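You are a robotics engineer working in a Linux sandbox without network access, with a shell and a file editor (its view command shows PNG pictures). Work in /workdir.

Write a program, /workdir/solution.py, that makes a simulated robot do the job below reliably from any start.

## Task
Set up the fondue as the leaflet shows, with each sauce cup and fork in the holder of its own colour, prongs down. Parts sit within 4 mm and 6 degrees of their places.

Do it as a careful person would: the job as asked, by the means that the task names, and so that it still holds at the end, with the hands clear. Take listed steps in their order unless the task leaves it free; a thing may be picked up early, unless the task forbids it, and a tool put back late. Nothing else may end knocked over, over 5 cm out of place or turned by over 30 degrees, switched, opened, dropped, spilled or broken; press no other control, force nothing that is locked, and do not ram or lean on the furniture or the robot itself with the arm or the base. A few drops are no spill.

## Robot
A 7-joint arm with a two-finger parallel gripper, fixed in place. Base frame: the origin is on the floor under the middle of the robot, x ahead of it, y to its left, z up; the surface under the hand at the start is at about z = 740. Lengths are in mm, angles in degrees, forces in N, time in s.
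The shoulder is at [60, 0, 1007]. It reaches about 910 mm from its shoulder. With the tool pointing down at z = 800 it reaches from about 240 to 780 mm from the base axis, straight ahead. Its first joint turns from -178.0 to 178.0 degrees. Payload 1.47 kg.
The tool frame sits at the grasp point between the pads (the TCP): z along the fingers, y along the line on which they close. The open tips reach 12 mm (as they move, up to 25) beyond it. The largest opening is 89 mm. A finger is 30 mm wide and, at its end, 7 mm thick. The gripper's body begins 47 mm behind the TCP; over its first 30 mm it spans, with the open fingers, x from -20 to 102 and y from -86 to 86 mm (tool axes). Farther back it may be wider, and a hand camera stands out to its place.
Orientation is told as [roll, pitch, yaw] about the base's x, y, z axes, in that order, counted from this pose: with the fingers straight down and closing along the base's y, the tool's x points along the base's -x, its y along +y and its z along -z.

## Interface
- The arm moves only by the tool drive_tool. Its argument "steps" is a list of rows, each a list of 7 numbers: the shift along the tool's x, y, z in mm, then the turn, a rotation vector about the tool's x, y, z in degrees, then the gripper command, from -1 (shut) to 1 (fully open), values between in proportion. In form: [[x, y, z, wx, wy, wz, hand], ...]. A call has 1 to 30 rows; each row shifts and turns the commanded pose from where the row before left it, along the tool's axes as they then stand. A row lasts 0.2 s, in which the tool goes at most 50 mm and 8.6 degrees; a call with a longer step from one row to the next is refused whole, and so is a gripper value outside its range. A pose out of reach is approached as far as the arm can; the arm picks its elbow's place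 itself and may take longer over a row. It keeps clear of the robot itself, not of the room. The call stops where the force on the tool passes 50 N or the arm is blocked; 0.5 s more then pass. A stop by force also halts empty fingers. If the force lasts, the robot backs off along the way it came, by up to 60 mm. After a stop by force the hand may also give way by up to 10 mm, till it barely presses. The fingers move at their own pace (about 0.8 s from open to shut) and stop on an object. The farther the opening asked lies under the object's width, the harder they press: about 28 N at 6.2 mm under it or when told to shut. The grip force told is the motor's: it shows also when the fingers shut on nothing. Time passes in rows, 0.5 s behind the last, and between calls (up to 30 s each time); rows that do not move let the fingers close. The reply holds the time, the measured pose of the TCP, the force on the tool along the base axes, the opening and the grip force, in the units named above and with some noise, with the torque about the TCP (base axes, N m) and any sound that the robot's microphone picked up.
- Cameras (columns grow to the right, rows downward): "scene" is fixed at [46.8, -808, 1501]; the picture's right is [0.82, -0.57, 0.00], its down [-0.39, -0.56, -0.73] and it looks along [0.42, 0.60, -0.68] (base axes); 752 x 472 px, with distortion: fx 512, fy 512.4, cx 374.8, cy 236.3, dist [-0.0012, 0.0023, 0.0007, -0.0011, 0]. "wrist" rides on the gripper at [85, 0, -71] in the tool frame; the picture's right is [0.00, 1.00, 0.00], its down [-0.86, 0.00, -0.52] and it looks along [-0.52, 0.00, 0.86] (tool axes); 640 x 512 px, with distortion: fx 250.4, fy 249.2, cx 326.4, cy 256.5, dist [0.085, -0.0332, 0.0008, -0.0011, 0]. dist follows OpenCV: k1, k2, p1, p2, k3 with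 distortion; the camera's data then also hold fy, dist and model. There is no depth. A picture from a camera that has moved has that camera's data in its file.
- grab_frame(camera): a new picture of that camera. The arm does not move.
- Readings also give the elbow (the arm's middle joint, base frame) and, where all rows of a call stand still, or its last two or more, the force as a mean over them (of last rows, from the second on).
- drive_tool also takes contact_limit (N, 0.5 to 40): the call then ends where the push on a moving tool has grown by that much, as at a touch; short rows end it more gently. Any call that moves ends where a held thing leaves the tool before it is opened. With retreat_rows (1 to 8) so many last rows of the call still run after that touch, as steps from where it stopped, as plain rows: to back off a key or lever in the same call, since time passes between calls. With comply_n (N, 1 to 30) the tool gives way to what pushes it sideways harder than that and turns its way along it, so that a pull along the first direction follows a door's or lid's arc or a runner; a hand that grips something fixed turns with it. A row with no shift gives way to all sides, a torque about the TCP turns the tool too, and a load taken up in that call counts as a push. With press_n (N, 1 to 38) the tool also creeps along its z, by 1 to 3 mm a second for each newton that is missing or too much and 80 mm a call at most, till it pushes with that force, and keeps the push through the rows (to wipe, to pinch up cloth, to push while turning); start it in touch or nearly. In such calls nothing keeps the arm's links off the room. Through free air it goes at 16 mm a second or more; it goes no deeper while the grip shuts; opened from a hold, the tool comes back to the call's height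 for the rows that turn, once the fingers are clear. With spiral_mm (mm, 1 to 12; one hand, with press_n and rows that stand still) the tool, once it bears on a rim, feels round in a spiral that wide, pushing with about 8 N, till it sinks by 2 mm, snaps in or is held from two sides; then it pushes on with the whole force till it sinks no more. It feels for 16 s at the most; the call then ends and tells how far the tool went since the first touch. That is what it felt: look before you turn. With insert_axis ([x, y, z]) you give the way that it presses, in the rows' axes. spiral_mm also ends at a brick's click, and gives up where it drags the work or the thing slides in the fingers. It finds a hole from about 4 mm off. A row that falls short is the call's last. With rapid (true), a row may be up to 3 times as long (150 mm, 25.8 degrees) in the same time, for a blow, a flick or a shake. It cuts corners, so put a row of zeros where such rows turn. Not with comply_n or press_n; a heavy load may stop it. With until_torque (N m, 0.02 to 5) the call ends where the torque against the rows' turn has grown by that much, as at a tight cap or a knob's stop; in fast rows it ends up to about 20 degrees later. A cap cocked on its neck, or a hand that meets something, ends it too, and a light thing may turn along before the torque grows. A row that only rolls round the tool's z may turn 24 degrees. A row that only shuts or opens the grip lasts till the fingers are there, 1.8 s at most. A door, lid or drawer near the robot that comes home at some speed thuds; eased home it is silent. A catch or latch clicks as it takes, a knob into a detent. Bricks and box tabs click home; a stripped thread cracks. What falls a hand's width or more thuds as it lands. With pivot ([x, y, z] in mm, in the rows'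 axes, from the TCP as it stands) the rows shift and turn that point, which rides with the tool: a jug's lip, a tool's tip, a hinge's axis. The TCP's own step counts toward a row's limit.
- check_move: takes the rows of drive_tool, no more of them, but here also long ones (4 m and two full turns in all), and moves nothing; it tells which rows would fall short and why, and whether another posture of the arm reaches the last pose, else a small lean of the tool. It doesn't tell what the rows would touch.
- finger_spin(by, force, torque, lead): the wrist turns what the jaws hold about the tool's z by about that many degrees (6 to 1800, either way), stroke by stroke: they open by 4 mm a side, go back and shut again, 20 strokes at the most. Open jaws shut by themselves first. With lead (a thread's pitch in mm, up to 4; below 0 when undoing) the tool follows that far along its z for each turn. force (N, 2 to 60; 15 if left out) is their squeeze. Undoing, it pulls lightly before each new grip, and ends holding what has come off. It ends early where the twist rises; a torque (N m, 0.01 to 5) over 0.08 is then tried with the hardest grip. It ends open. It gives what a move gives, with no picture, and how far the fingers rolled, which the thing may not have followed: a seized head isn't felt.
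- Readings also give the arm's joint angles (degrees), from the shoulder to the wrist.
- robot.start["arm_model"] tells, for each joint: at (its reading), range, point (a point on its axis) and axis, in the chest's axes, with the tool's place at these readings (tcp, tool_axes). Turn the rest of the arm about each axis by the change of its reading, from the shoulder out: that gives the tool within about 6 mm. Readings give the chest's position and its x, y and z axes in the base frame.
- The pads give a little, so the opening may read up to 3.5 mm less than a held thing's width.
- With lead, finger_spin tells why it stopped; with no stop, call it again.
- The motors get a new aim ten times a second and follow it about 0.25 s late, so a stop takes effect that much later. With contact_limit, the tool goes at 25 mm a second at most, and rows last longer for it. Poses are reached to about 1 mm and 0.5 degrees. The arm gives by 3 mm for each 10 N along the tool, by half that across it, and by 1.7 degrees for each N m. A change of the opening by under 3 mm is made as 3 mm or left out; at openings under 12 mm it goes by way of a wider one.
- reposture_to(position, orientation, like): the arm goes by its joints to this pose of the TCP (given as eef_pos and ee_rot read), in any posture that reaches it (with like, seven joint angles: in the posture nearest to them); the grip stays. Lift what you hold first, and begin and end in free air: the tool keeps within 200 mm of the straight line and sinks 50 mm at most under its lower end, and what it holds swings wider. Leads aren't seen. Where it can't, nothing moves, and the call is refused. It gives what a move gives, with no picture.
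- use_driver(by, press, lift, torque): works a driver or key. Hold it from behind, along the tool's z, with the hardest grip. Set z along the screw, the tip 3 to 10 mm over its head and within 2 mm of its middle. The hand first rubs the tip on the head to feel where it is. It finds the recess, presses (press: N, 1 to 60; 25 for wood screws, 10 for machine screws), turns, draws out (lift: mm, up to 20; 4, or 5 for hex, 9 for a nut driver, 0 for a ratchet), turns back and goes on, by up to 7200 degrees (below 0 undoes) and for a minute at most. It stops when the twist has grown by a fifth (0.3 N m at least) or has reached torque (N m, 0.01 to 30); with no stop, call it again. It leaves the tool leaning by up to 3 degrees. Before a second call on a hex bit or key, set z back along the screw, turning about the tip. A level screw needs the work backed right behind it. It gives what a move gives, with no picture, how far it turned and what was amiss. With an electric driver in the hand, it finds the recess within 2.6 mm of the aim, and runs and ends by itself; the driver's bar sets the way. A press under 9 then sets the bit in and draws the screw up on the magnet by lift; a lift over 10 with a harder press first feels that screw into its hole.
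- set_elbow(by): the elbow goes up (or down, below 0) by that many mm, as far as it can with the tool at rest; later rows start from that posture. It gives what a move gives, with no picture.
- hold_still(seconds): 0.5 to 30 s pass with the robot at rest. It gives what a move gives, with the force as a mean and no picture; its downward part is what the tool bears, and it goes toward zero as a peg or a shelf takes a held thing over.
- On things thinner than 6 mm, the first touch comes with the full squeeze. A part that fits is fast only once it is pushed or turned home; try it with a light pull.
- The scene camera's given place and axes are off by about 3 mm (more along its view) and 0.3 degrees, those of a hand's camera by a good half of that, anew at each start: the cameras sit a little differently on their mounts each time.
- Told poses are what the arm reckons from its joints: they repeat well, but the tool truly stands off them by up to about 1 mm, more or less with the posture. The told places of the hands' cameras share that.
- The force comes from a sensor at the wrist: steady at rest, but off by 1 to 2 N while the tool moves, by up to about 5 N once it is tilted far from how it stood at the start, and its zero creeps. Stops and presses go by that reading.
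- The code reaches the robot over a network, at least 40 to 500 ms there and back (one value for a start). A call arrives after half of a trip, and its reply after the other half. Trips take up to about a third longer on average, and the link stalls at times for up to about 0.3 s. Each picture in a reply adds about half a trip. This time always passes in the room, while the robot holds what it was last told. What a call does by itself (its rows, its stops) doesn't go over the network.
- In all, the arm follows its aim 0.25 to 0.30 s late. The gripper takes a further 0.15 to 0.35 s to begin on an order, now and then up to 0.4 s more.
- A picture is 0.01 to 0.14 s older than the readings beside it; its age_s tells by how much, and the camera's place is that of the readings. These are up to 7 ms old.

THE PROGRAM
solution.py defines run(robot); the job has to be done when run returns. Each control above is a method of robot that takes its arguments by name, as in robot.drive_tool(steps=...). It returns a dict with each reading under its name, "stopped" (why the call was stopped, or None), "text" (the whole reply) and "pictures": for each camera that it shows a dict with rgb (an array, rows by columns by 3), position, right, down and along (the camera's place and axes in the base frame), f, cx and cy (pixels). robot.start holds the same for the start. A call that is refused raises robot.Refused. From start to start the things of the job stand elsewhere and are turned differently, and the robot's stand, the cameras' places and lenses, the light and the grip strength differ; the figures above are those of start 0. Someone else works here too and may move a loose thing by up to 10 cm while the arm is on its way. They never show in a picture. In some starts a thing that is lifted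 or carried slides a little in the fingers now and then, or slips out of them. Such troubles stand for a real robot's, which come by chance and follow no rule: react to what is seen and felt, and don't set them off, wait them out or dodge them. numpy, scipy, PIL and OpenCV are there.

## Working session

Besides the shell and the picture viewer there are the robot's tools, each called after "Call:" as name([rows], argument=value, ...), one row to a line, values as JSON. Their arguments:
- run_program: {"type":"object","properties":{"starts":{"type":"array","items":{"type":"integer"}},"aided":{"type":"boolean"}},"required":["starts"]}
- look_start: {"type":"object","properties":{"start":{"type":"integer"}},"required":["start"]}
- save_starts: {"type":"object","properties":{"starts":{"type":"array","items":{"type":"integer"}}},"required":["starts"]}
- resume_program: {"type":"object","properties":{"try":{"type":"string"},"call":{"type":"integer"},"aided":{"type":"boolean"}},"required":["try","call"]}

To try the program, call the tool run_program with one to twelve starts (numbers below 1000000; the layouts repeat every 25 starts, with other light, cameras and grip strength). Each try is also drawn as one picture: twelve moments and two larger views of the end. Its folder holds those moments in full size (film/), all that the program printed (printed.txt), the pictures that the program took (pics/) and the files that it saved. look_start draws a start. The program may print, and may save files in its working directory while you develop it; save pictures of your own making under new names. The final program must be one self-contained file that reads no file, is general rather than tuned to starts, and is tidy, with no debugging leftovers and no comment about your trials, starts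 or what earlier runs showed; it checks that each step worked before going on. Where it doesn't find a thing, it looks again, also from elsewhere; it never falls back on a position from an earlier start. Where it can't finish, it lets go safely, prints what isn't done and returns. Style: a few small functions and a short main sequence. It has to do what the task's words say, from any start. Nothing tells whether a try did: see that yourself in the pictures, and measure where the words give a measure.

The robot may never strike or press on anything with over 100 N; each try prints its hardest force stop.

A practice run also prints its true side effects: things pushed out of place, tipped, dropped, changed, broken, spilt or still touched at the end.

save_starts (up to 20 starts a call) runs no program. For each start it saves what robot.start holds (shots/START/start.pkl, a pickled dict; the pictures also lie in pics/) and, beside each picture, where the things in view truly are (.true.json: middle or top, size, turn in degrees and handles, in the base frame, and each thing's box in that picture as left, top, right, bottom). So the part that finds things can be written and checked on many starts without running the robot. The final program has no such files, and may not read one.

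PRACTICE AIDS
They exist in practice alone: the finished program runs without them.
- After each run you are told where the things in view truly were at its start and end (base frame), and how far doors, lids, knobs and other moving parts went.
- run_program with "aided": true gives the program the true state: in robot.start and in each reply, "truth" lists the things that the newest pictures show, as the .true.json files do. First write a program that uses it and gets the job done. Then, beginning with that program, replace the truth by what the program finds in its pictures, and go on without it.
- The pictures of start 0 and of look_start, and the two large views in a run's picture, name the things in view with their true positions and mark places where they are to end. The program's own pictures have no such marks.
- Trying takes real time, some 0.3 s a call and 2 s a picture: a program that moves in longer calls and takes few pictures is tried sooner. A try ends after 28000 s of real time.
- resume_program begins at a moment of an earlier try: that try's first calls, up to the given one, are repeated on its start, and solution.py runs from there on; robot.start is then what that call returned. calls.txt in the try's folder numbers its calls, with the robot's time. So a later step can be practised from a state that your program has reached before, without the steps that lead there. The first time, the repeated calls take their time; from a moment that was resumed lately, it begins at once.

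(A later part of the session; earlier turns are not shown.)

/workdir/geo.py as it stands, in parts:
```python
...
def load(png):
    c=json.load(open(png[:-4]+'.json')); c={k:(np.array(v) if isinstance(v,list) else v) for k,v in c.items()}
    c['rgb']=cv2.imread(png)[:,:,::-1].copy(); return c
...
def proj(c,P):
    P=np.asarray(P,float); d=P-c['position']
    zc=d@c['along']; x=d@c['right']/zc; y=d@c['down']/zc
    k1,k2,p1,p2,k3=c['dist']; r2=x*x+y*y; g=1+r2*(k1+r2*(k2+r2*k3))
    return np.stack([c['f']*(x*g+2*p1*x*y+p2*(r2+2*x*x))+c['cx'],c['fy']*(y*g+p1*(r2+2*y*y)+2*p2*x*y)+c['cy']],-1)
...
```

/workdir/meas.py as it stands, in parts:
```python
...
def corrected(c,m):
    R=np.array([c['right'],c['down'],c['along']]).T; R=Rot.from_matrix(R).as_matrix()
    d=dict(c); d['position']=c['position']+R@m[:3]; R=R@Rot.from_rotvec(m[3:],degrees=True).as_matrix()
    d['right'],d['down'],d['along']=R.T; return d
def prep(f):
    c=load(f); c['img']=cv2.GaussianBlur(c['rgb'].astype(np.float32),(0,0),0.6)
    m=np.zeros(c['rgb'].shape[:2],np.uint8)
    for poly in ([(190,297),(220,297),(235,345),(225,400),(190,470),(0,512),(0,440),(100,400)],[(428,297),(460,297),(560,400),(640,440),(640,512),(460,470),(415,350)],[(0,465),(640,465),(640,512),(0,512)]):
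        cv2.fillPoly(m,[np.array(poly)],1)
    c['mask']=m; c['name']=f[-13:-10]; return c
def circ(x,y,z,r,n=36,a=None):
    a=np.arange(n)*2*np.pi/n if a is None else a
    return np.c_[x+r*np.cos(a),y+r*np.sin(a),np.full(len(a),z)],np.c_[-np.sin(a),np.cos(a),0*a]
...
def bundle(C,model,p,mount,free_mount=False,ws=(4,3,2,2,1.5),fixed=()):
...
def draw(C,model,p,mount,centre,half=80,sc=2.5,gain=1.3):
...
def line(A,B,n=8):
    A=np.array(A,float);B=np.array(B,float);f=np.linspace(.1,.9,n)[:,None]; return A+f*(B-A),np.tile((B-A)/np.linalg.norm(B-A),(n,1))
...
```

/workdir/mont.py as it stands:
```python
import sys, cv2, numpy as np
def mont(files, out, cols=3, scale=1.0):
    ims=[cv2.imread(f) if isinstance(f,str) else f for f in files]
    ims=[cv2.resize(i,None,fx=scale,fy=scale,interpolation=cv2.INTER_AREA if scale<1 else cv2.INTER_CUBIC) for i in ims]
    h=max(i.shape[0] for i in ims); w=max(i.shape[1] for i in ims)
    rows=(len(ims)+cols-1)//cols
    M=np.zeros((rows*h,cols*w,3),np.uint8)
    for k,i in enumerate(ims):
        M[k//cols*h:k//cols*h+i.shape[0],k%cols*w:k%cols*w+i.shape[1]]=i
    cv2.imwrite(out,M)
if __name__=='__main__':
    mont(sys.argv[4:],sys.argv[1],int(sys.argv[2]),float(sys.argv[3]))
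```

View /workdir/v/a.png

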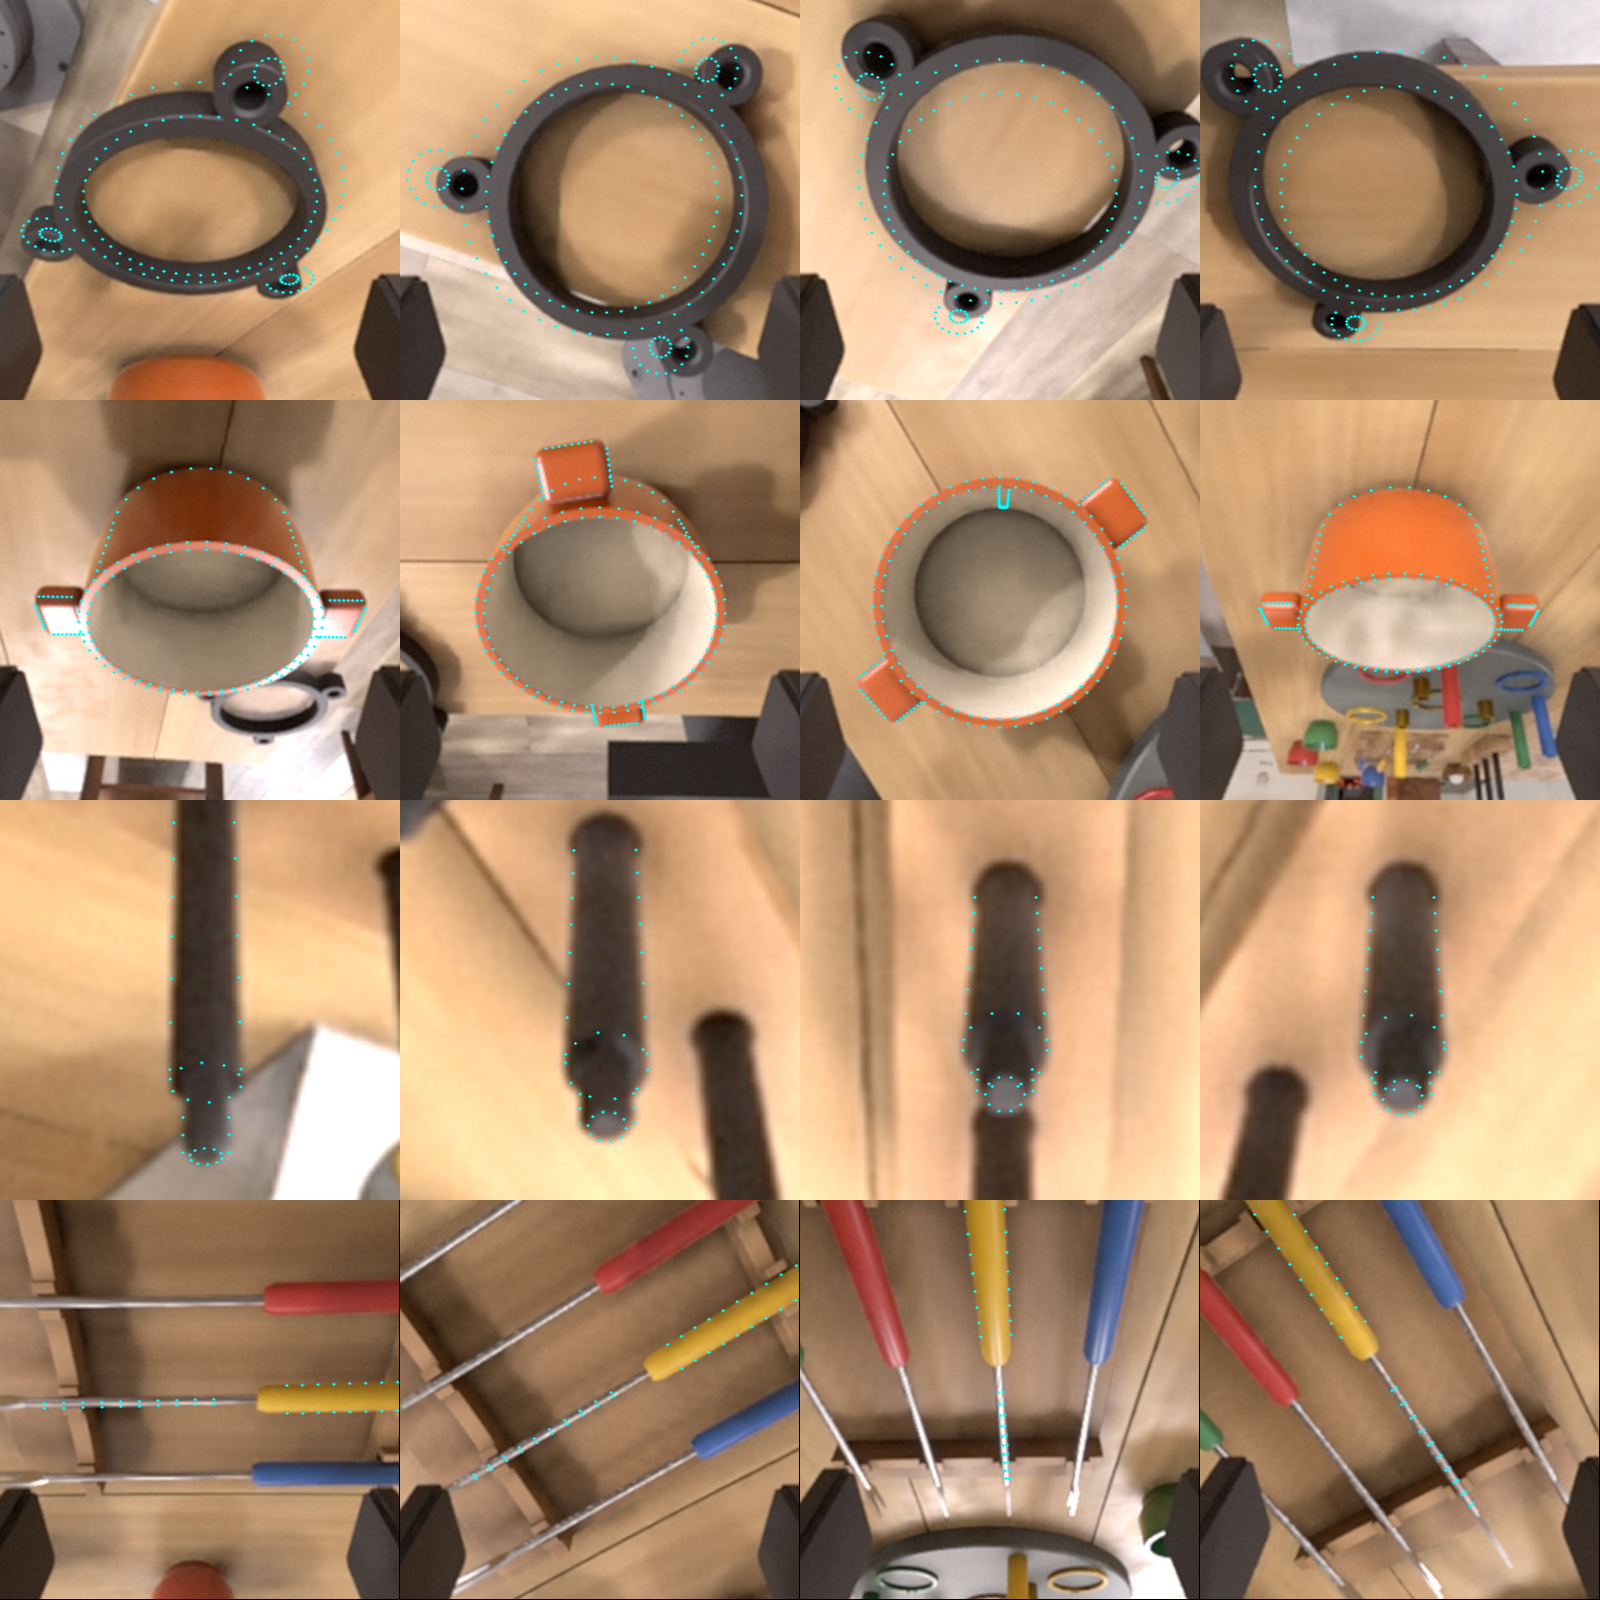

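View /workdir/v/b.png

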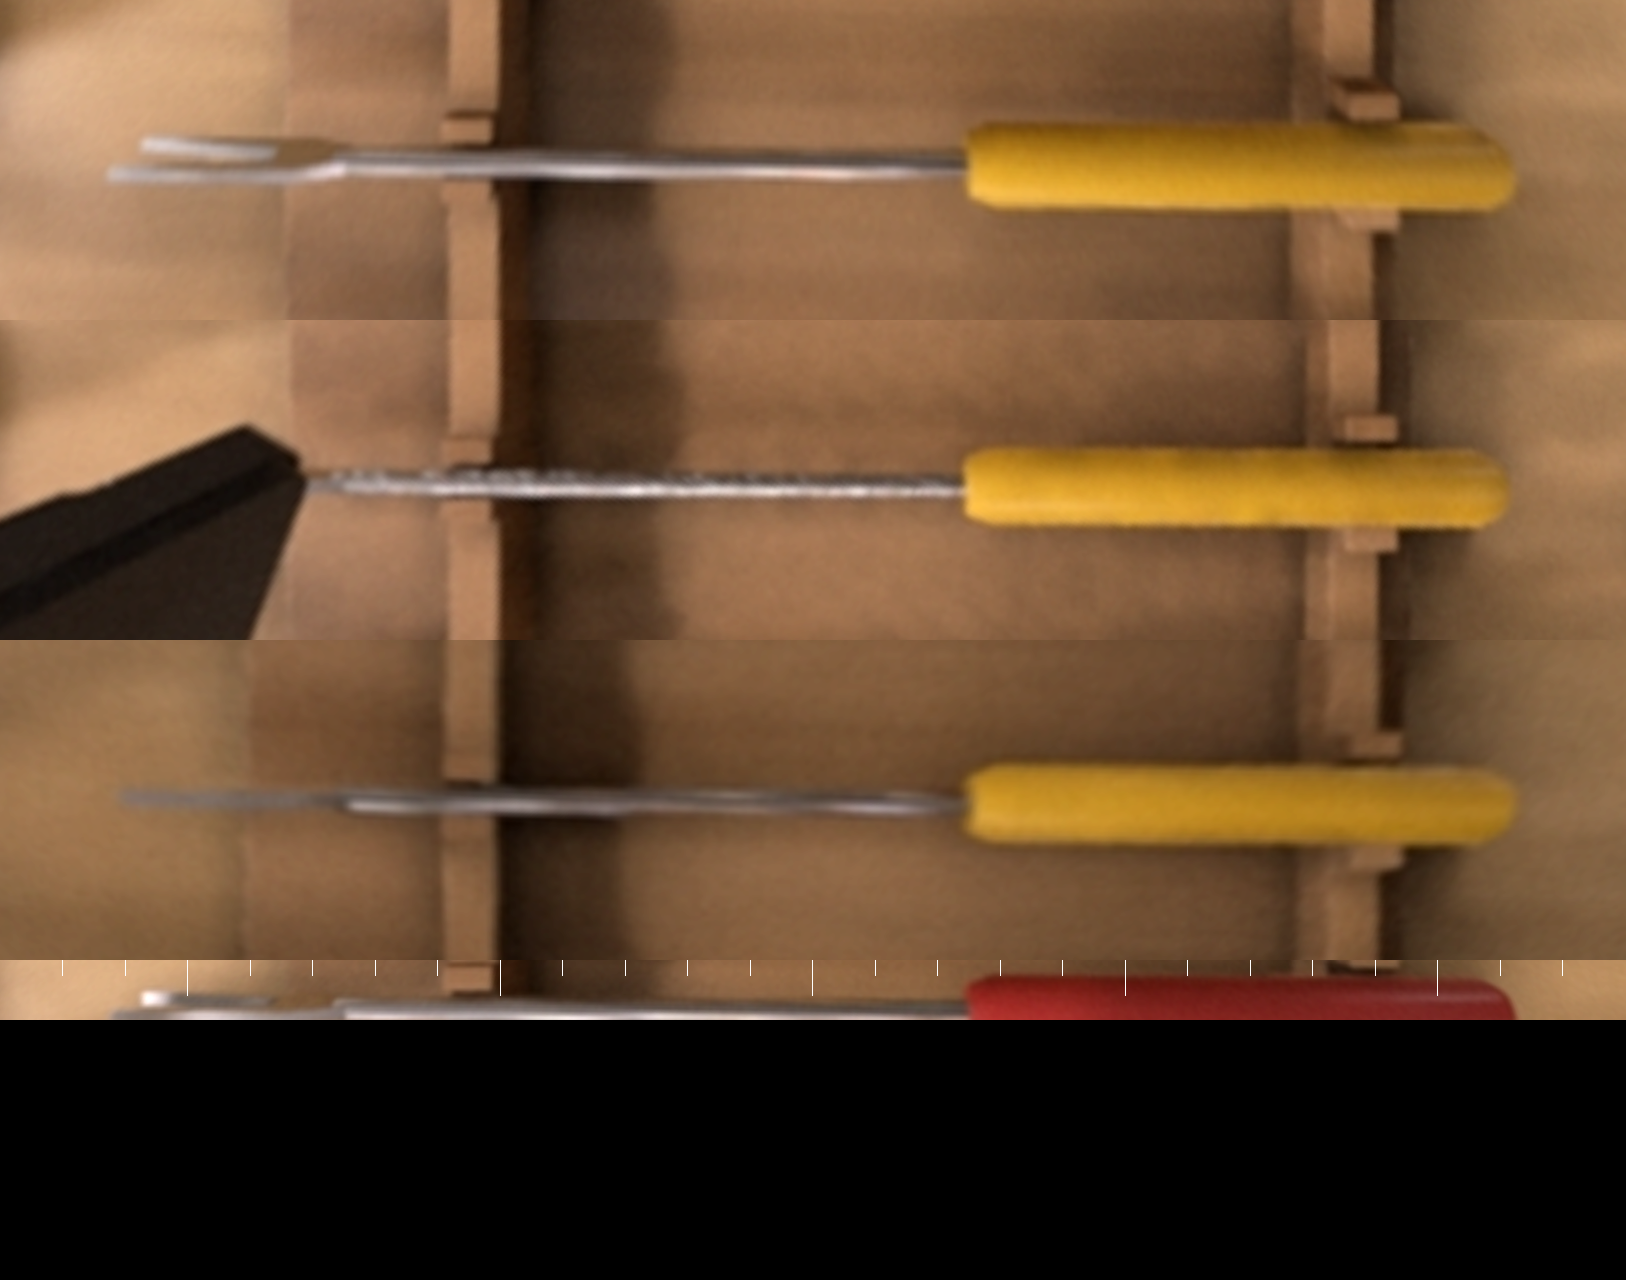

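```bash
cd /workdir; cat > m2.py <<'E'
from meas import *
from mont import mont
m=np.load('m0.npy')
F=sorted(glob.glob('runs/006_start0/pics/*wrist.png'))[1:]
V=lambda a,b:[prep(f) for f in F[a:b]]
out=[]
def top(*names):
    return lambda p,cc:[circ(p['x'],p['y'],p['z'+n],p['r'+n],48) for n in names]
pol=lambda p,r,a:(p['x']+r*np.cos(np.radians(a+p['yaw'])),p['y']+r*np.sin(np.radians(a+p['yaw'])))
C=V(12,15)+[prep('runs/004_start0/pics/033_wrist.png')]
def f(p,cc):
    L=top('o','i')(p,cc)+[circ(p['x'],p['y'],740.5,p['rb'],48),circ(p['x'],p['y'],740.5,p['rbi'],48)]
    for a in (0,120,240): L+=[circ(*pol(p,p['Re'],a),p['ze'],p['ei'],14),circ(*pol(p,p['Re'],a),p['ze2'],p['eo'],a=np.radians(a+p['yaw']+np.linspace(-110,110,12)))]
    return L
p,_=bundle(C,f,dict(x=317,y=405.5,yaw=102,zo=753,ro=56,zi=753,ri=46,Re=65,ze=756,ze2=756,ei=5.5,eo=11.5,rb=56,rbi=46),m,ws=(4,3,2,2,1.5)); out+=draw(C,f,p,m,[317,405,750],125,1.6)
P='runs/004_start0/pics/'
C=[prep(P+f'{n:03d}_wrist.png') for n in (2,7,16,38)]
def f(p,cc):
    R=Rot.from_euler('ZY',[p['yaw'],-p['t']],degrees=True); Q=lambda s,w:R.apply([s,w,0])+[p['x'],p['y'],p['z']]
    c=[Q(0,p['w']),Q(p['h'],p['w']),Q(p['h'],-p['w']),Q(0,-p['w'])]
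    return [line(c[i],c[i-1],20) for i in range(4)]
p,_=bundle(C,f,dict(x=768,y=-22,z=745,yaw=-5,t=60,w=212,h=300),m,ws=(20,15,10,6,4,3,2,2)); out+=draw(C,f,p,m,[840,-30,870],300,400/600)
mont(out,'v/a.png',4,1)
C=V(23,27); cc=corrected(C[0],m)
o=[]
for cc,pt in ((corrected(V(23,24)[0],m),[488,-366,763]),(corrected(V(23,24)[0],m),[446,-367,763]),(corrected(V(26,27)[0],m),[446,-367,763]),(corrected(V(20,21)[0],m),[446,-367,763])):
    a=np.radians(91.34); S,Z=np.meshgrid(np.arange(60,120,.075),np.arange(12,-12,-.075)); Pp=np.array(pt)+S[...,None]*[np.cos(a),np.sin(a),0]+Z[...,None]*[0,0,1]
    q=proj(cc,Pp).astype(np.float32); im=np.clip(1.4*cv2.remap(cc['rgb'][:,:,::-1],q[...,0],q[...,1],cv2.INTER_CUBIC),0,255).astype(np.uint8)
    for z in range(-12,12,2): cv2.line(im,(760,int((12-z)/.075)),(800,int((12-z)/.075)),(255,255,0),1)
    o.append(im)
mont(o,'v/b.png',2,1)
E
python3 m2.py; python3 mont.py v/c.png 1 1 v/a.png v/b.png
```

```text
med 0.246 {'x': 316.37, 'y': 404.38, 'yaw': 102.36, 'zo': 755.61, 'ro': 55.73, 'zi': 756.27, 'ri': 47.15, 'Re': 64.91, 'ze': 754.71, 'ze2': 755.54, 'ei': 5.04, 'eo': 11.42, 'rb': 55.69, 'rbi': 47.31} 
med 0.105 {'x': 762.86, 'y': -32.85, 'z': 744.32, 'yaw': -2.5, 't': 59.89, 'w': 210.29, 'h': 300.58} 
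```

View /workdir/v/c.png

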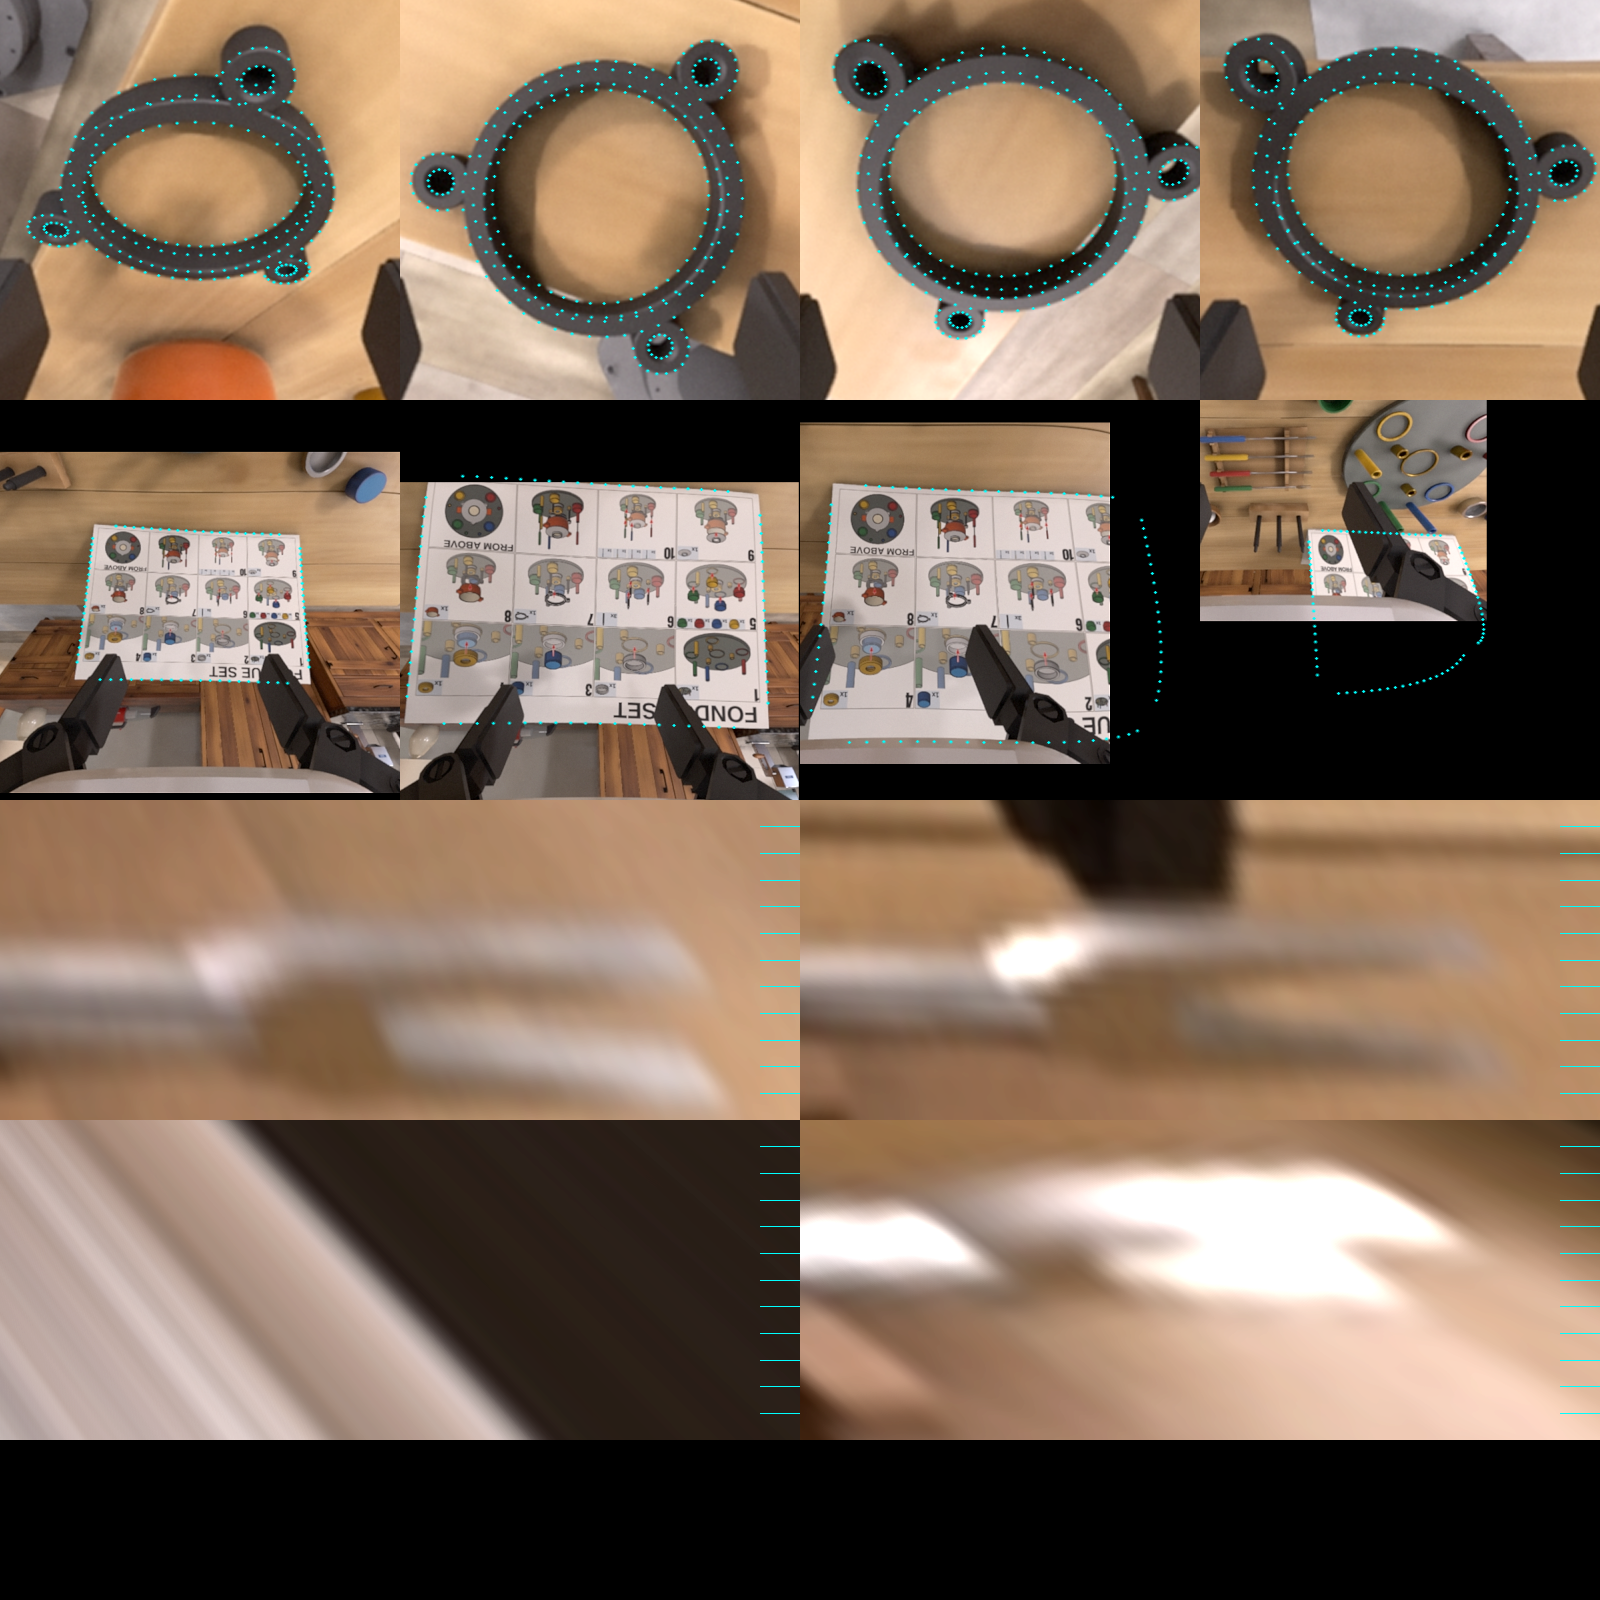

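```bash
cd /workdir; mkdir -p src
cat > src/a_base.py <<'E'
"""Sets up the fondue as its leaflet shows. Lengths are in mm, angles in degrees, poses are 4x4."""
import cv2
import numpy as np
from scipy.spatial.transform import Rotation

TABLE = 740.0


class Trouble(Exception):
    """A step did not go as planned."""


# ---------------------------------------------------------------- geometry

def shift(x=0.0, y=0.0, z=0.0):
    pose = np.eye(4)
    pose[:3, 3] = x, y, z
    return pose


def turn(x=0.0, y=0.0, z=0.0):
    pose = np.eye(4)
    pose[:3, :3] = cv2.Rodrigues(np.radians([x, y, z], dtype=float))[0]
    return pose


def inv(pose):
    return np.linalg.inv(pose)


def put(pose, points):
    return np.asarray(points) @ pose[:3, :3].T + pose[:3, 3]


def unit(vectors):
    return vectors / np.maximum(np.linalg.norm(vectors, axis=-1, keepdims=True), 1e-9)


def rotvec(pose):
    return Rotation.from_matrix(pose[:3, :3]).as_rotvec(degrees=True)


def polar(radius, angle):
    return radius * np.cos(np.radians(angle)), radius * np.sin(np.radians(angle))


def bearing(vector):
    return np.degrees(np.arctan2(vector[1], vector[0]))


def wrap(angle, period=360):
    return (angle + period / 2) % period - period / 2


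def gap(a, b):
    return np.linalg.norm(a[:3, 3] - b[:3, 3])


def lean(pose):
    return np.degrees(np.arccos(np.clip(pose[2, 2], -1, 1)))


def circle(z, radius, at=(0, 0), count=24):
    x, y = polar(radius, np.arange(count) * 360 / count)
    return np.c_[x + at[0], y + at[1], np.full(count, z)]


def lattice(xs, ys, zs):
    return np.stack(np.meshgrid(xs, ys, zs, indexing="ij"), -1).reshape(-1, 3).astype(float)


DOWN = turn(y=180)

E
cat > src/c_arm.py <<'E'

# ---------------------------------------------------------------- the arm

class Chain:
    """Kinematics of the arm, with the elbow kept up."""

    def __init__(self, start):
        model, chest = start["arm_model"], np.array(start["chest position"])
        self.zero, self.limits = np.array(model["at"]), np.array(model["range"])
        self.points, self.axes = np.array(model["point"]) + chest, unit(np.array(model["axis"]))
        self.tool = shift(*(chest + model["tcp"]))
        self.tool[:3, :3] = Rotation.from_matrix(np.array(model["tool_axes"]).T).as_matrix()

    def forward(self, joints):
        """The tool's pose, and a point and the direction of each joint's axis."""
        turns = Rotation.from_rotvec(self.axes * (joints - self.zero)[:, None], degrees=True).as_matrix()
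        pose, points, axes = np.eye(4), np.zeros((7, 3)), np.zeros((7, 3))
        for i, (matrix, point) in enumerate(zip(turns, self.points)):
            points[i], axes[i] = put(pose, point), pose[:3, :3] @ self.axes[i]
            pose[:3, 3] += pose[:3, :3] @ (point - matrix @ point)
            pose[:3, :3] = pose[:3, :3] @ matrix
        return pose @ self.tool, points, axes

    def solve(self, goal, joints):
        """Joint angles near the given ones that reach the goal well inside their ranges, or None."""
        low, high = self.limits.T + np.array([[8, 8, 8, 33, 8, 8, 15], [-8, -8, -8, -6, -8, -8, -15]])
        for step in range(30):
            pose, points, axes = self.forward(joints)
            error = np.r_[goal[:3, 3] - pose[:3, 3], 300 * np.radians(rotvec(goal @ inv(pose)))]
            if np.linalg.norm(error) < 1 and (abs(joints[2]) < 3 or step > 20):
                return joints
            jacobian = np.r_[np.cross(axes, pose[:3, 3] - points).T, 300 * axes.T]
            inverse = jacobian.T @ np.linalg.inv(jacobian @ jacobian.T + 25 * np.eye(6))
            upright = np.radians([0, 0, -0.7 * joints[2] * (step < 20), 0, 0, 0, 0])
            change = np.degrees(inverse @ (error - jacobian @ upright) + upright)
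            joints = np.clip(joints + change * min(1, 25 / np.abs(change).max()), low, high)
        return None

    def posture(self, goal):
        azimuth = bearing(goal[:3, 3] - self.points[0])
        roll = wrap(azimuth - bearing(goal[:3, 1]) - 90)
        return self.solve(goal, np.array([azimuth, 15, 0, 100, 0, 65, roll]))


def between(a, b, step=40.0, angle=7.5):
    """Poses on the straight way from a to b."""
    spin = rotvec(b @ inv(a))
    count = int(max(1, np.ceil(gap(a, b) / step), np.ceil(np.linalg.norm(spin) / angle)))
    poses = []
    for part in np.arange(1, count + 1) / count:
        poses.append(turn(*(spin * part)) @ a)
        poses[-1][:3, 3] = a[:3, 3] + part * (b[:3, 3] - a[:3, 3])
    return poses


class Arm:
    """Drives the tool through poses in the base frame and keeps the latest readings."""

    def __init__(self, robot):
        self.robot, self.chain, self.grip = robot, Chain(robot.start), 1.0
        self.read(robot.start)
        self.aim = self.pose

    def read(self, reply):
        self.pose = shift(*reply["eef_pos"])
        self.pose[:3, :3] = Rotation.from_euler("xyz", reply["ee_rot"], degrees=True).as_matrix() @ DOWN[:3, :3]
        self.joints, self.opening = np.array(reply["joint angles"]), reply["opening"]
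        self.force, self.stopped = np.array(reply["ft_force"]), reply["stopped"]
        log("   read", reply["time_s"], self.pose[:3, 3], self.force, reply["torque"], self.opening, reply["gripper_force"], self.joints.round(), self.stopped or "")  # DBG

    def follow(self, poses, **options):
        """Runs through the poses, one row each; tells whether the tool got to the last one."""
        for first in range(0, len(poses), 30):
            rows = []
            for pose in poses[first:first + 30]:
                step, self.aim = inv(self.aim) @ pose, pose
                rows.append([*map(float, step[:3, 3]), *map(float, rotvec(step)), self.grip])
            self.read(self.robot.drive_tool(steps=rows, **options))
            if self.stopped or gap(self.aim, self.pose) > 6:
                self.aim = self.pose
                return False
        return True

    def slide(self, goal, step=40.0, **options):
        return self.follow(between(self.aim, goal, step), **options)

    def set_opening(self, width):
        self.grip = float(np.clip(width / 44.5 - 1, -1, 1))
        self.follow([self.aim])

    def raise_elbow(self):
        """Brings the elbow back up where it has drifted aside; the tool has to be in free air."""
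        joints = self.chain.posture(self.aim)
        if joints is None or np.abs(joints - self.joints).max() < 15:
            return
        angles = Rotation.from_matrix(self.aim[:3, :3] @ DOWN[:3, :3]).as_euler("xyz", degrees=True)
        try:
            self.read(self.robot.reposture_to(position=self.aim[:3, 3].tolist(), orientation=angles.tolist(),
                                              like=joints.tolist()))
            self.aim = self.pose
        except self.robot.Refused:
            pass

E
cat > src/dbg.py <<'E'
np.set_printoptions(precision=1, suppress=True, linewidth=200)
def log(*a):
    print(*a)
E
cat > body.py <<'E'
EYE=np.array([85,0,-71.]); SIGHT=np.array([-.5152,0,.8571])
def eye_at(p,yaw,pitch):
    return shift(*p)@turn(z=yaw)@turn(y=pitch)@DOWN@shift(*-EYE)
def run(robot):
    a=Arm(robot)
    sc=robot.start['pictures']['scene']; c=sc['position']+sc['along']*(TABLE-sc['position'][2])/sc['along'][2]
    print('centre',c)
    az=bearing(c)
    def go(T):
        q=a.chain.posture(T); print('ik',q)
        a.slide(T); robot.grab_frame(camera='wrist')
    a.slide(shift(z=max(0,1060-a.pose[2,3]))@a.aim)
    T=eye_at([*polar(560,az),1130],az+180,18)
    q=a.chain.posture(T); angles = Rotation.from_matrix(T[:3, :3] @ DOWN[:3, :3]).as_euler("xyz", degrees=True)
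    a.read(robot.reposture_to(position=T[:3,3].tolist(),orientation=angles.tolist(),like=q.tolist())); a.aim=T
    robot.grab_frame(camera='wrist')
    t=robot.start['truth'][0]; S=shift(*t['centre'][:2],TABLE)@turn(z=t['yaw']+90)
    for u,v,z,yaw,pitch in ((40,220,370,110,15),(0,440,370,110,15),(10,80,370,110,15),(20,75,260,90,15),(70,0,260,180,15),(20,-75,260,270,15),(10,-260,370,250,15),(-20,-480,370,250,15),(60,-330,370,180,15)):
        T=S@eye_at([u,v,z],yaw,pitch)
        go(T)
        if z>300: a.raise_elbow()
E
cat src/a_base.py src/dbg.py src/c_arm.py body.py > solution.py
```

```text
(no output)
```

Call:
run_program(starts=[108,104], aided=true)

```text
start 108: the program ran to its end; ended at 41 s after 23 calls; force stops 0; side effects: none; picture: runs/007_start108/film.png
truly, at the start (base frame, mm): soapstone fondue slab middle [478.0, -88.0, 784.0], turned -86.0 degrees; burner cup middle [679.0, 134.0, 749.0], turned -70.0 degrees; fuel tin middle [562.0, 163.0, 756.0], turned 117.0 degrees; burner crown middle [819.0, 163.0, 748.0], turned 167.0 degrees; iron leg middle [645.0, -323.0, 798.0], turned -97.0 degrees; iron leg middle [639.0, -373.0, 798.0], turned -97.0 degrees; iron leg middle [633.0, -422.0, 798.0], turned -97.0 degrees; pot ring middle [374.0, 329.0, 748.0], turned 34.0 degrees; fondue pot middle [401.0, 155.0, 777.0], turned -1.0 degrees; splash guard middle [580.0, 341.0, 756.0], turned -76.0 degrees; green sauce cup middle [348.0, -285.0, 758.0], turned -90.0 degrees; red sauce cup middle [319.0, -418.0, 758.0], turned -125.0 degrees; blue sauce cup middle [468.0, -594.0, 758.0], turned 61.0 degrees; yellow sauce cup middle [334.0, -581.0, 758.0], turned 21.0 degrees; blue fondue fork middle [426.0, -371.0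, 762.0], turned -10.0 degrees; yellow fondue fork middle [467.0, -378.0, 762.0], turned -10.0 degrees
truly, at the end (base frame, mm): soapstone fondue slab middle [478.0, -88.0, 784.0], turned -86.0 degrees; burner cup middle [679.0, 134.0, 749.0], turned -70.0 degrees; fuel tin middle [562.0, 163.0, 756.0], turned 117.0 degrees; burner crown middle [819.0, 163.0, 748.0], turned 167.0 degrees; iron leg middle [645.0, -323.0, 798.0], turned -97.0 degrees; iron leg middle [639.0, -373.0, 798.0], turned -97.0 degrees; iron leg middle [633.0, -422.0, 798.0], turned -97.0 degrees; pot ring middle [374.0, 329.0, 748.0], turned 34.0 degrees; fondue pot middle [401.0, 155.0, 777.0], turned -1.0 degrees; splash guard middle [580.0, 341.0, 756.0], turned -76.0 degrees; green sauce cup middle [348.0, -285.0, 758.0], turned -90.0 degrees; red sauce cup middle [319.0, -418.0, 758.0], turned -125.0 degrees; blue sauce cup middle [468.0, -594.0, 758.0], turned 61.0 degrees; yellow sauce cup middle [334.0, -581.0, 758.0], turned 21.0 degrees; blue fondue fork middle [426.0, -371.0, 762.0], turned -10.0 degrees; yellow fondue fork middle [467.0, -378.0, 762.0], turned -10.0 degrees
   read 0.0 [ 462.6 -119.7 1076.3] [0. 0. 0.] [0.0, 0.0, 0.0] 88.8 0.0 [-51. -14.  30. 111.   7.  81. 157.] 
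centre [455.4 -40.7 740. ]
   read 1.0 [ 462.6 -119.9 1076.3] [-0.1 -0.1  0.1] [0.01, -0.01, 0.0] 88.8 0.1 [-51. -14.  30. 111.   7.  81. 157.] 
   read 5.3 [ 499.   -44.8 1036.8] [-0.2  0.   0.3] [0.0, -0.01, -0.01] 88.8 0.1 [ -6. -21.   0. 132.   1.  51.  -2.] 
ik [ 32.   -2.6   0.1 111.8 -15.5  73.5 102.8]
   read 8.8 [ 476.1  192.5 1019.3] [-0.4  0.   0.2] [0.0, -0.05, 0.02] 88.8 0.1 [ -8.  -3.  39. 112. -14.  73. 101.] 
   read 11.4 [ 476.6  192.1 1019.4] [-0.1  0.1  0. ] [-0.01, -0.02, 0.0] 88.8 0.0 [ 29.  -3.   3. 112. -16.  73. 103.] 
ik [ 54.   19.8   0.2  82.4 -12.9  85.5 122.1]
   read 13.7 [ 420.9  410.  1019.6] [-0.8  0.6 -0.2] [-0.08, -0.11, 0.02] 88.8 0.1 [ 44.  20.  14.  82. -17.  87. 125.] 
ik [ 13.4 -17.5   1.6 127.7 -15.5  68.1  86.6]
   read 17.6 [ 455.7   50.9 1019.7] [-0.1  0.4  0.3] [-0.05, 0.0, 0.0] 88.8 0.0 [ 25. -18.  -8. 128. -18.  69.  89.] 
ik [ 13.1  -1.4   0.4 128.8 -17.8  56.4 110. ]
   read 19.9 [487.5  51.8 910.2] [-0.3  0.4  1.6] [0.0, -0.06, 0.01] 88.8 0.0 [ 21.  -2.  -8. 129. -18.  57. 110.] 
ik [-12.4 -11.3  -0.5 143.9   7.7  33.3 -22.9]
   read 23.9 [483.1 -87.  910.3] [ 0.2  0.1 -0.1] [-0.02, 0.02, -0.01] 88.8 0.1 [ 26. -15. -40. 144.  -9.  34. -10.] 
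ik [ -32.2   15.6    0.4  106.1   13.    67.8 -131.7]
   read 28.4 [ 506.5 -224.6  909.1] [ 0.9  0.3 -0.1] [-0.03, 0.11, 0.04] 88.8 0.1 [  15.   25.  -55.  104.   32.   75. -145.] 
ik [ -48.8   32.    -0.    64.1   12.6   92.2 -123.3]
   read 31.4 [ 487.8 -407.9 1019.2] [-0.1  0.1  0.2] [-0.01, 0.0, 0.0] 88.8 0.1 [ -19.   42.  -54.   62.   43.  102. -138.] 
   read 34.3 [ 488.3 -408.2 1019.7] [0.1 0.5 0.1] [-0.07, 0.02, 0.0] 88.8 0.1 [ -49.   32.    0.   64.   12.   92. -123.] 
ik None
   read 35.9 [ 483.7 -470.4 1018.8] [-0.4 -0.4  0.2] [0.03, -0.06, -0.01] 88.8 0.1 [ -53.   55.    1.   25.   12.  109. -124.] 
ik [-48.3  17.5   0.7  89.2  12.7  64.5 -56.3]
   read 39.7 [ 496.8 -416.9 1019.7] [0.1 0.3 0.4] [-0.04, 0.02, -0.01] 88.8 0.1 [-44.  17.  -4.  89.  14.  64. -57.]

start 104: the program ran to its end; ended at 30 s after 23 calls; force stops 0; side effects: none; picture: runs/007_start104/film.png
truly, at the start (base frame, mm): soapstone fondue slab middle [370.0, 379.0, 784.0], turned -46.0 degrees; burner cup middle [300.0, 660.0, 749.0], turned -41.0 degrees; fuel tin middle [33.0, 576.0, 756.0], turned -90.0 degrees; burner crown middle [413.0, 726.0, 748.0], turned 145.0 degrees; iron leg middle [662.0, 347.0, 798.0], turned -52.0 degrees; iron leg middle [692.0, 307.0, 798.0], turned -52.0 degrees; iron leg middle [723.0, 268.0, 798.0], turned -52.0 degrees; pot ring middle [-52.0, 675.0, 748.0], turned 27.0 degrees; fondue pot middle [134.0, 498.0, 777.0], turned 45.0 degrees; splash guard middle [143.0, 716.0, 756.0], turned 130.0 degrees; green sauce cup middle [415.0, 147.0, 758.0], turned -39.0 degrees; red sauce cup middle [465.0, 62.0, 758.0], turned -46.0 degrees; blue sauce cup middle [735.0, 42.0, 758.0], turned 19.0 degrees; yellow sauce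 cup middle [541.0, 12.0, 758.0], turned -3.0 degrees; blue fondue fork middle [557.0, 133.0, 762.0], turned 34.0 degrees; yellow fondue fork middle [592.0, 157.0, 762.0], turned 34.0 degrees
truly, at the end (base frame, mm): soapstone fondue slab middle [370.0, 379.0, 784.0], turned -46.0 degrees; burner cup middle [300.0, 660.0, 749.0], turned -41.0 degrees; fuel tin middle [33.0, 576.0, 756.0], turned -90.0 degrees; burner crown middle [413.0, 726.0, 748.0], turned 145.0 degrees; iron leg middle [662.0, 347.0, 798.0], turned -52.0 degrees; iron leg middle [692.0, 307.0, 798.0], turned -52.0 degrees; iron leg middle [723.0, 268.0, 798.0], turned -52.0 degrees; pot ring middle [-52.0, 675.0, 748.0], turned 27.0 degrees; fondue pot middle [134.0, 498.0, 777.0], turned 45.0 degrees; splash guard middle [143.0, 716.0, 756.0], turned 130.0 degrees; green sauce cup middle [415.0, 147.0, 758.0], turned -39.0 degrees; red sauce cup middle [465.0, 62.0, 758.0], turned -46.0 degrees; blue sauce cup middle [735.0, 42.0, 758.0], turned 19.0 degrees; yellow sauce cup middle [541.0, 12.0, 758.0], turned -3.0 degrees; blue fondue fork middle [557.0, 133.0, 762.0], turned 34.0 degrees; yellow fondue fork middle [592.0, 157.0, 762.0], turned 34.0 degrees
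   read 0.0 [ 391.8   -0.2 1064.9] [0. 0. 0.] [0.0, 0.0, 0.0] 88.7 0.1 [  82.  -59.  -48.  124.  -40.  101. -137.] 
centre [318.7 379.1 740. ]
   read 0.8 [ 391.8   -0.2 1064.9] [0.  0.1 0.2] [-0.01, 0.01, 0.0] 88.7 0.0 [  82.  -59.  -48.  124.  -40.  101. -137.] 
   read 4.5 [ 322.2  383.9 1036. ] [0.2 0.  0. ] [0.0, 0.04, 0.02] 88.7 0.0 [ 56. -16.   1. 128.  -2.  51.   8.] 
ik [ 83.4  32.1  -0.   64.6 -14.1  88.5 110.4]
   read 7.5 [ 189.1  592.9 1020.5] [0.4 0.  1.4] [0.02, 0.1, 0.0] 88.7 0.2 [ 73.  33.  17.  64. -23.  90. 115.] 
   read 8.9 [ 188.3  592.9 1019.5] [0.1 0.  0. ] [0.0, 0.02, 0.0] 88.7 0.0 [ 83.  32.   1.  64. -15.  89. 111.] 
ik None
   read 10.2 [ 118.5  642.9 1019.1] [ 0.   0.  -0.2] [0.01, -0.01, 0.01] 88.7 0.1 [ 90.  54.   1.  26. -14. 105. 114.] 
ik [ 73.3   8.4  -0.2  98.8 -15.2  75.7 103.2]
   read 12.3 [ 264.9  472.  1020.1] [-0.3  0.1  0.1] [-0.03, -0.04, -0.01] 88.7 0.2 [ 74.   8.  -2.  99. -15.  76. 103.] 
ik [ 70.9  21.8  -0.5  97.6 -14.2  67.9 122.6]
   read 13.9 [289.5 493.3 909.4] [0.3 0.2 0.3] [-0.03, 0.04, -0.01] 88.7 0.0 [ 73.  22.  -3.  97. -13.  68. 122.] 
ik [ 51.2   0.   -0.1 132.   -3.4  33.1   9.7]
   read 17.4 [375.9 384.3 910.3] [-0.3  0.1 -0.2] [-0.02, -0.04, -0.01] 88.7 0.1 [ 54.   0.  -3. 132.  -4.  34.   9.] 
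ik [  28.3   14.1    0.9  109.1   16.3   61.7 -113.2]
   read 20.9 [482.9 294.6 910.8] [0.1 0.1 0.1] [-0.03, 0.02, 0.02] 88.7 0.0 [  39.   15.  -11.  108.   19.   63. -116.] 
ik [   8.9   15.4    0.1   89.2   14.6   79.7 -108.2]
   read 23.0 [ 586.5  142.8 1020.7] [ 0.5  0.4 -0.3] [-0.05, 0.07, 0.03] 88.7 0.2 [  25.   17.  -19.   88.   20.   82. -112.] 
   read 24.4 [ 583.5  140.5 1019.4] [ 0.2 -0.1  0.1] [0.01, 0.03, 0.01] 88.7 0.0 [   8.   16.    1.   89.   14.   80. -108.] 
ik None
   read 26.4 [ 698.5  -18.  1018.8] [ 0.  -0.1  0. ] [0.0, 0.01, 0.01] 88.7 0.1 [  -7.   53.   -1.   29.   14.  105. -119.] 
ik [ 11.3   5.    0.4 106.3   9.5  56.3 -36.7]
   read 29.3 [ 596.1  139.1 1019.3] [ 0.1 -0.3 -0.1] [0.05, 0.02, 0.02] 88.7 0.1 [ 16.   5.  -4. 106.  10.  56. -37.]
```

```bash
cd /workdir; python3 mont.py v/a.png 4 0.62 $(ls runs/007_start108/pics/*wrist.png | tail -n +2) runs/007_start108/pics/000_scene.png $(ls runs/007_start104/pics/*wrist.png | tail -n +2 | head -4) $(ls runs/007_start104/pics/*wrist.png | tail -n 3)
```

```text
(no output)
```

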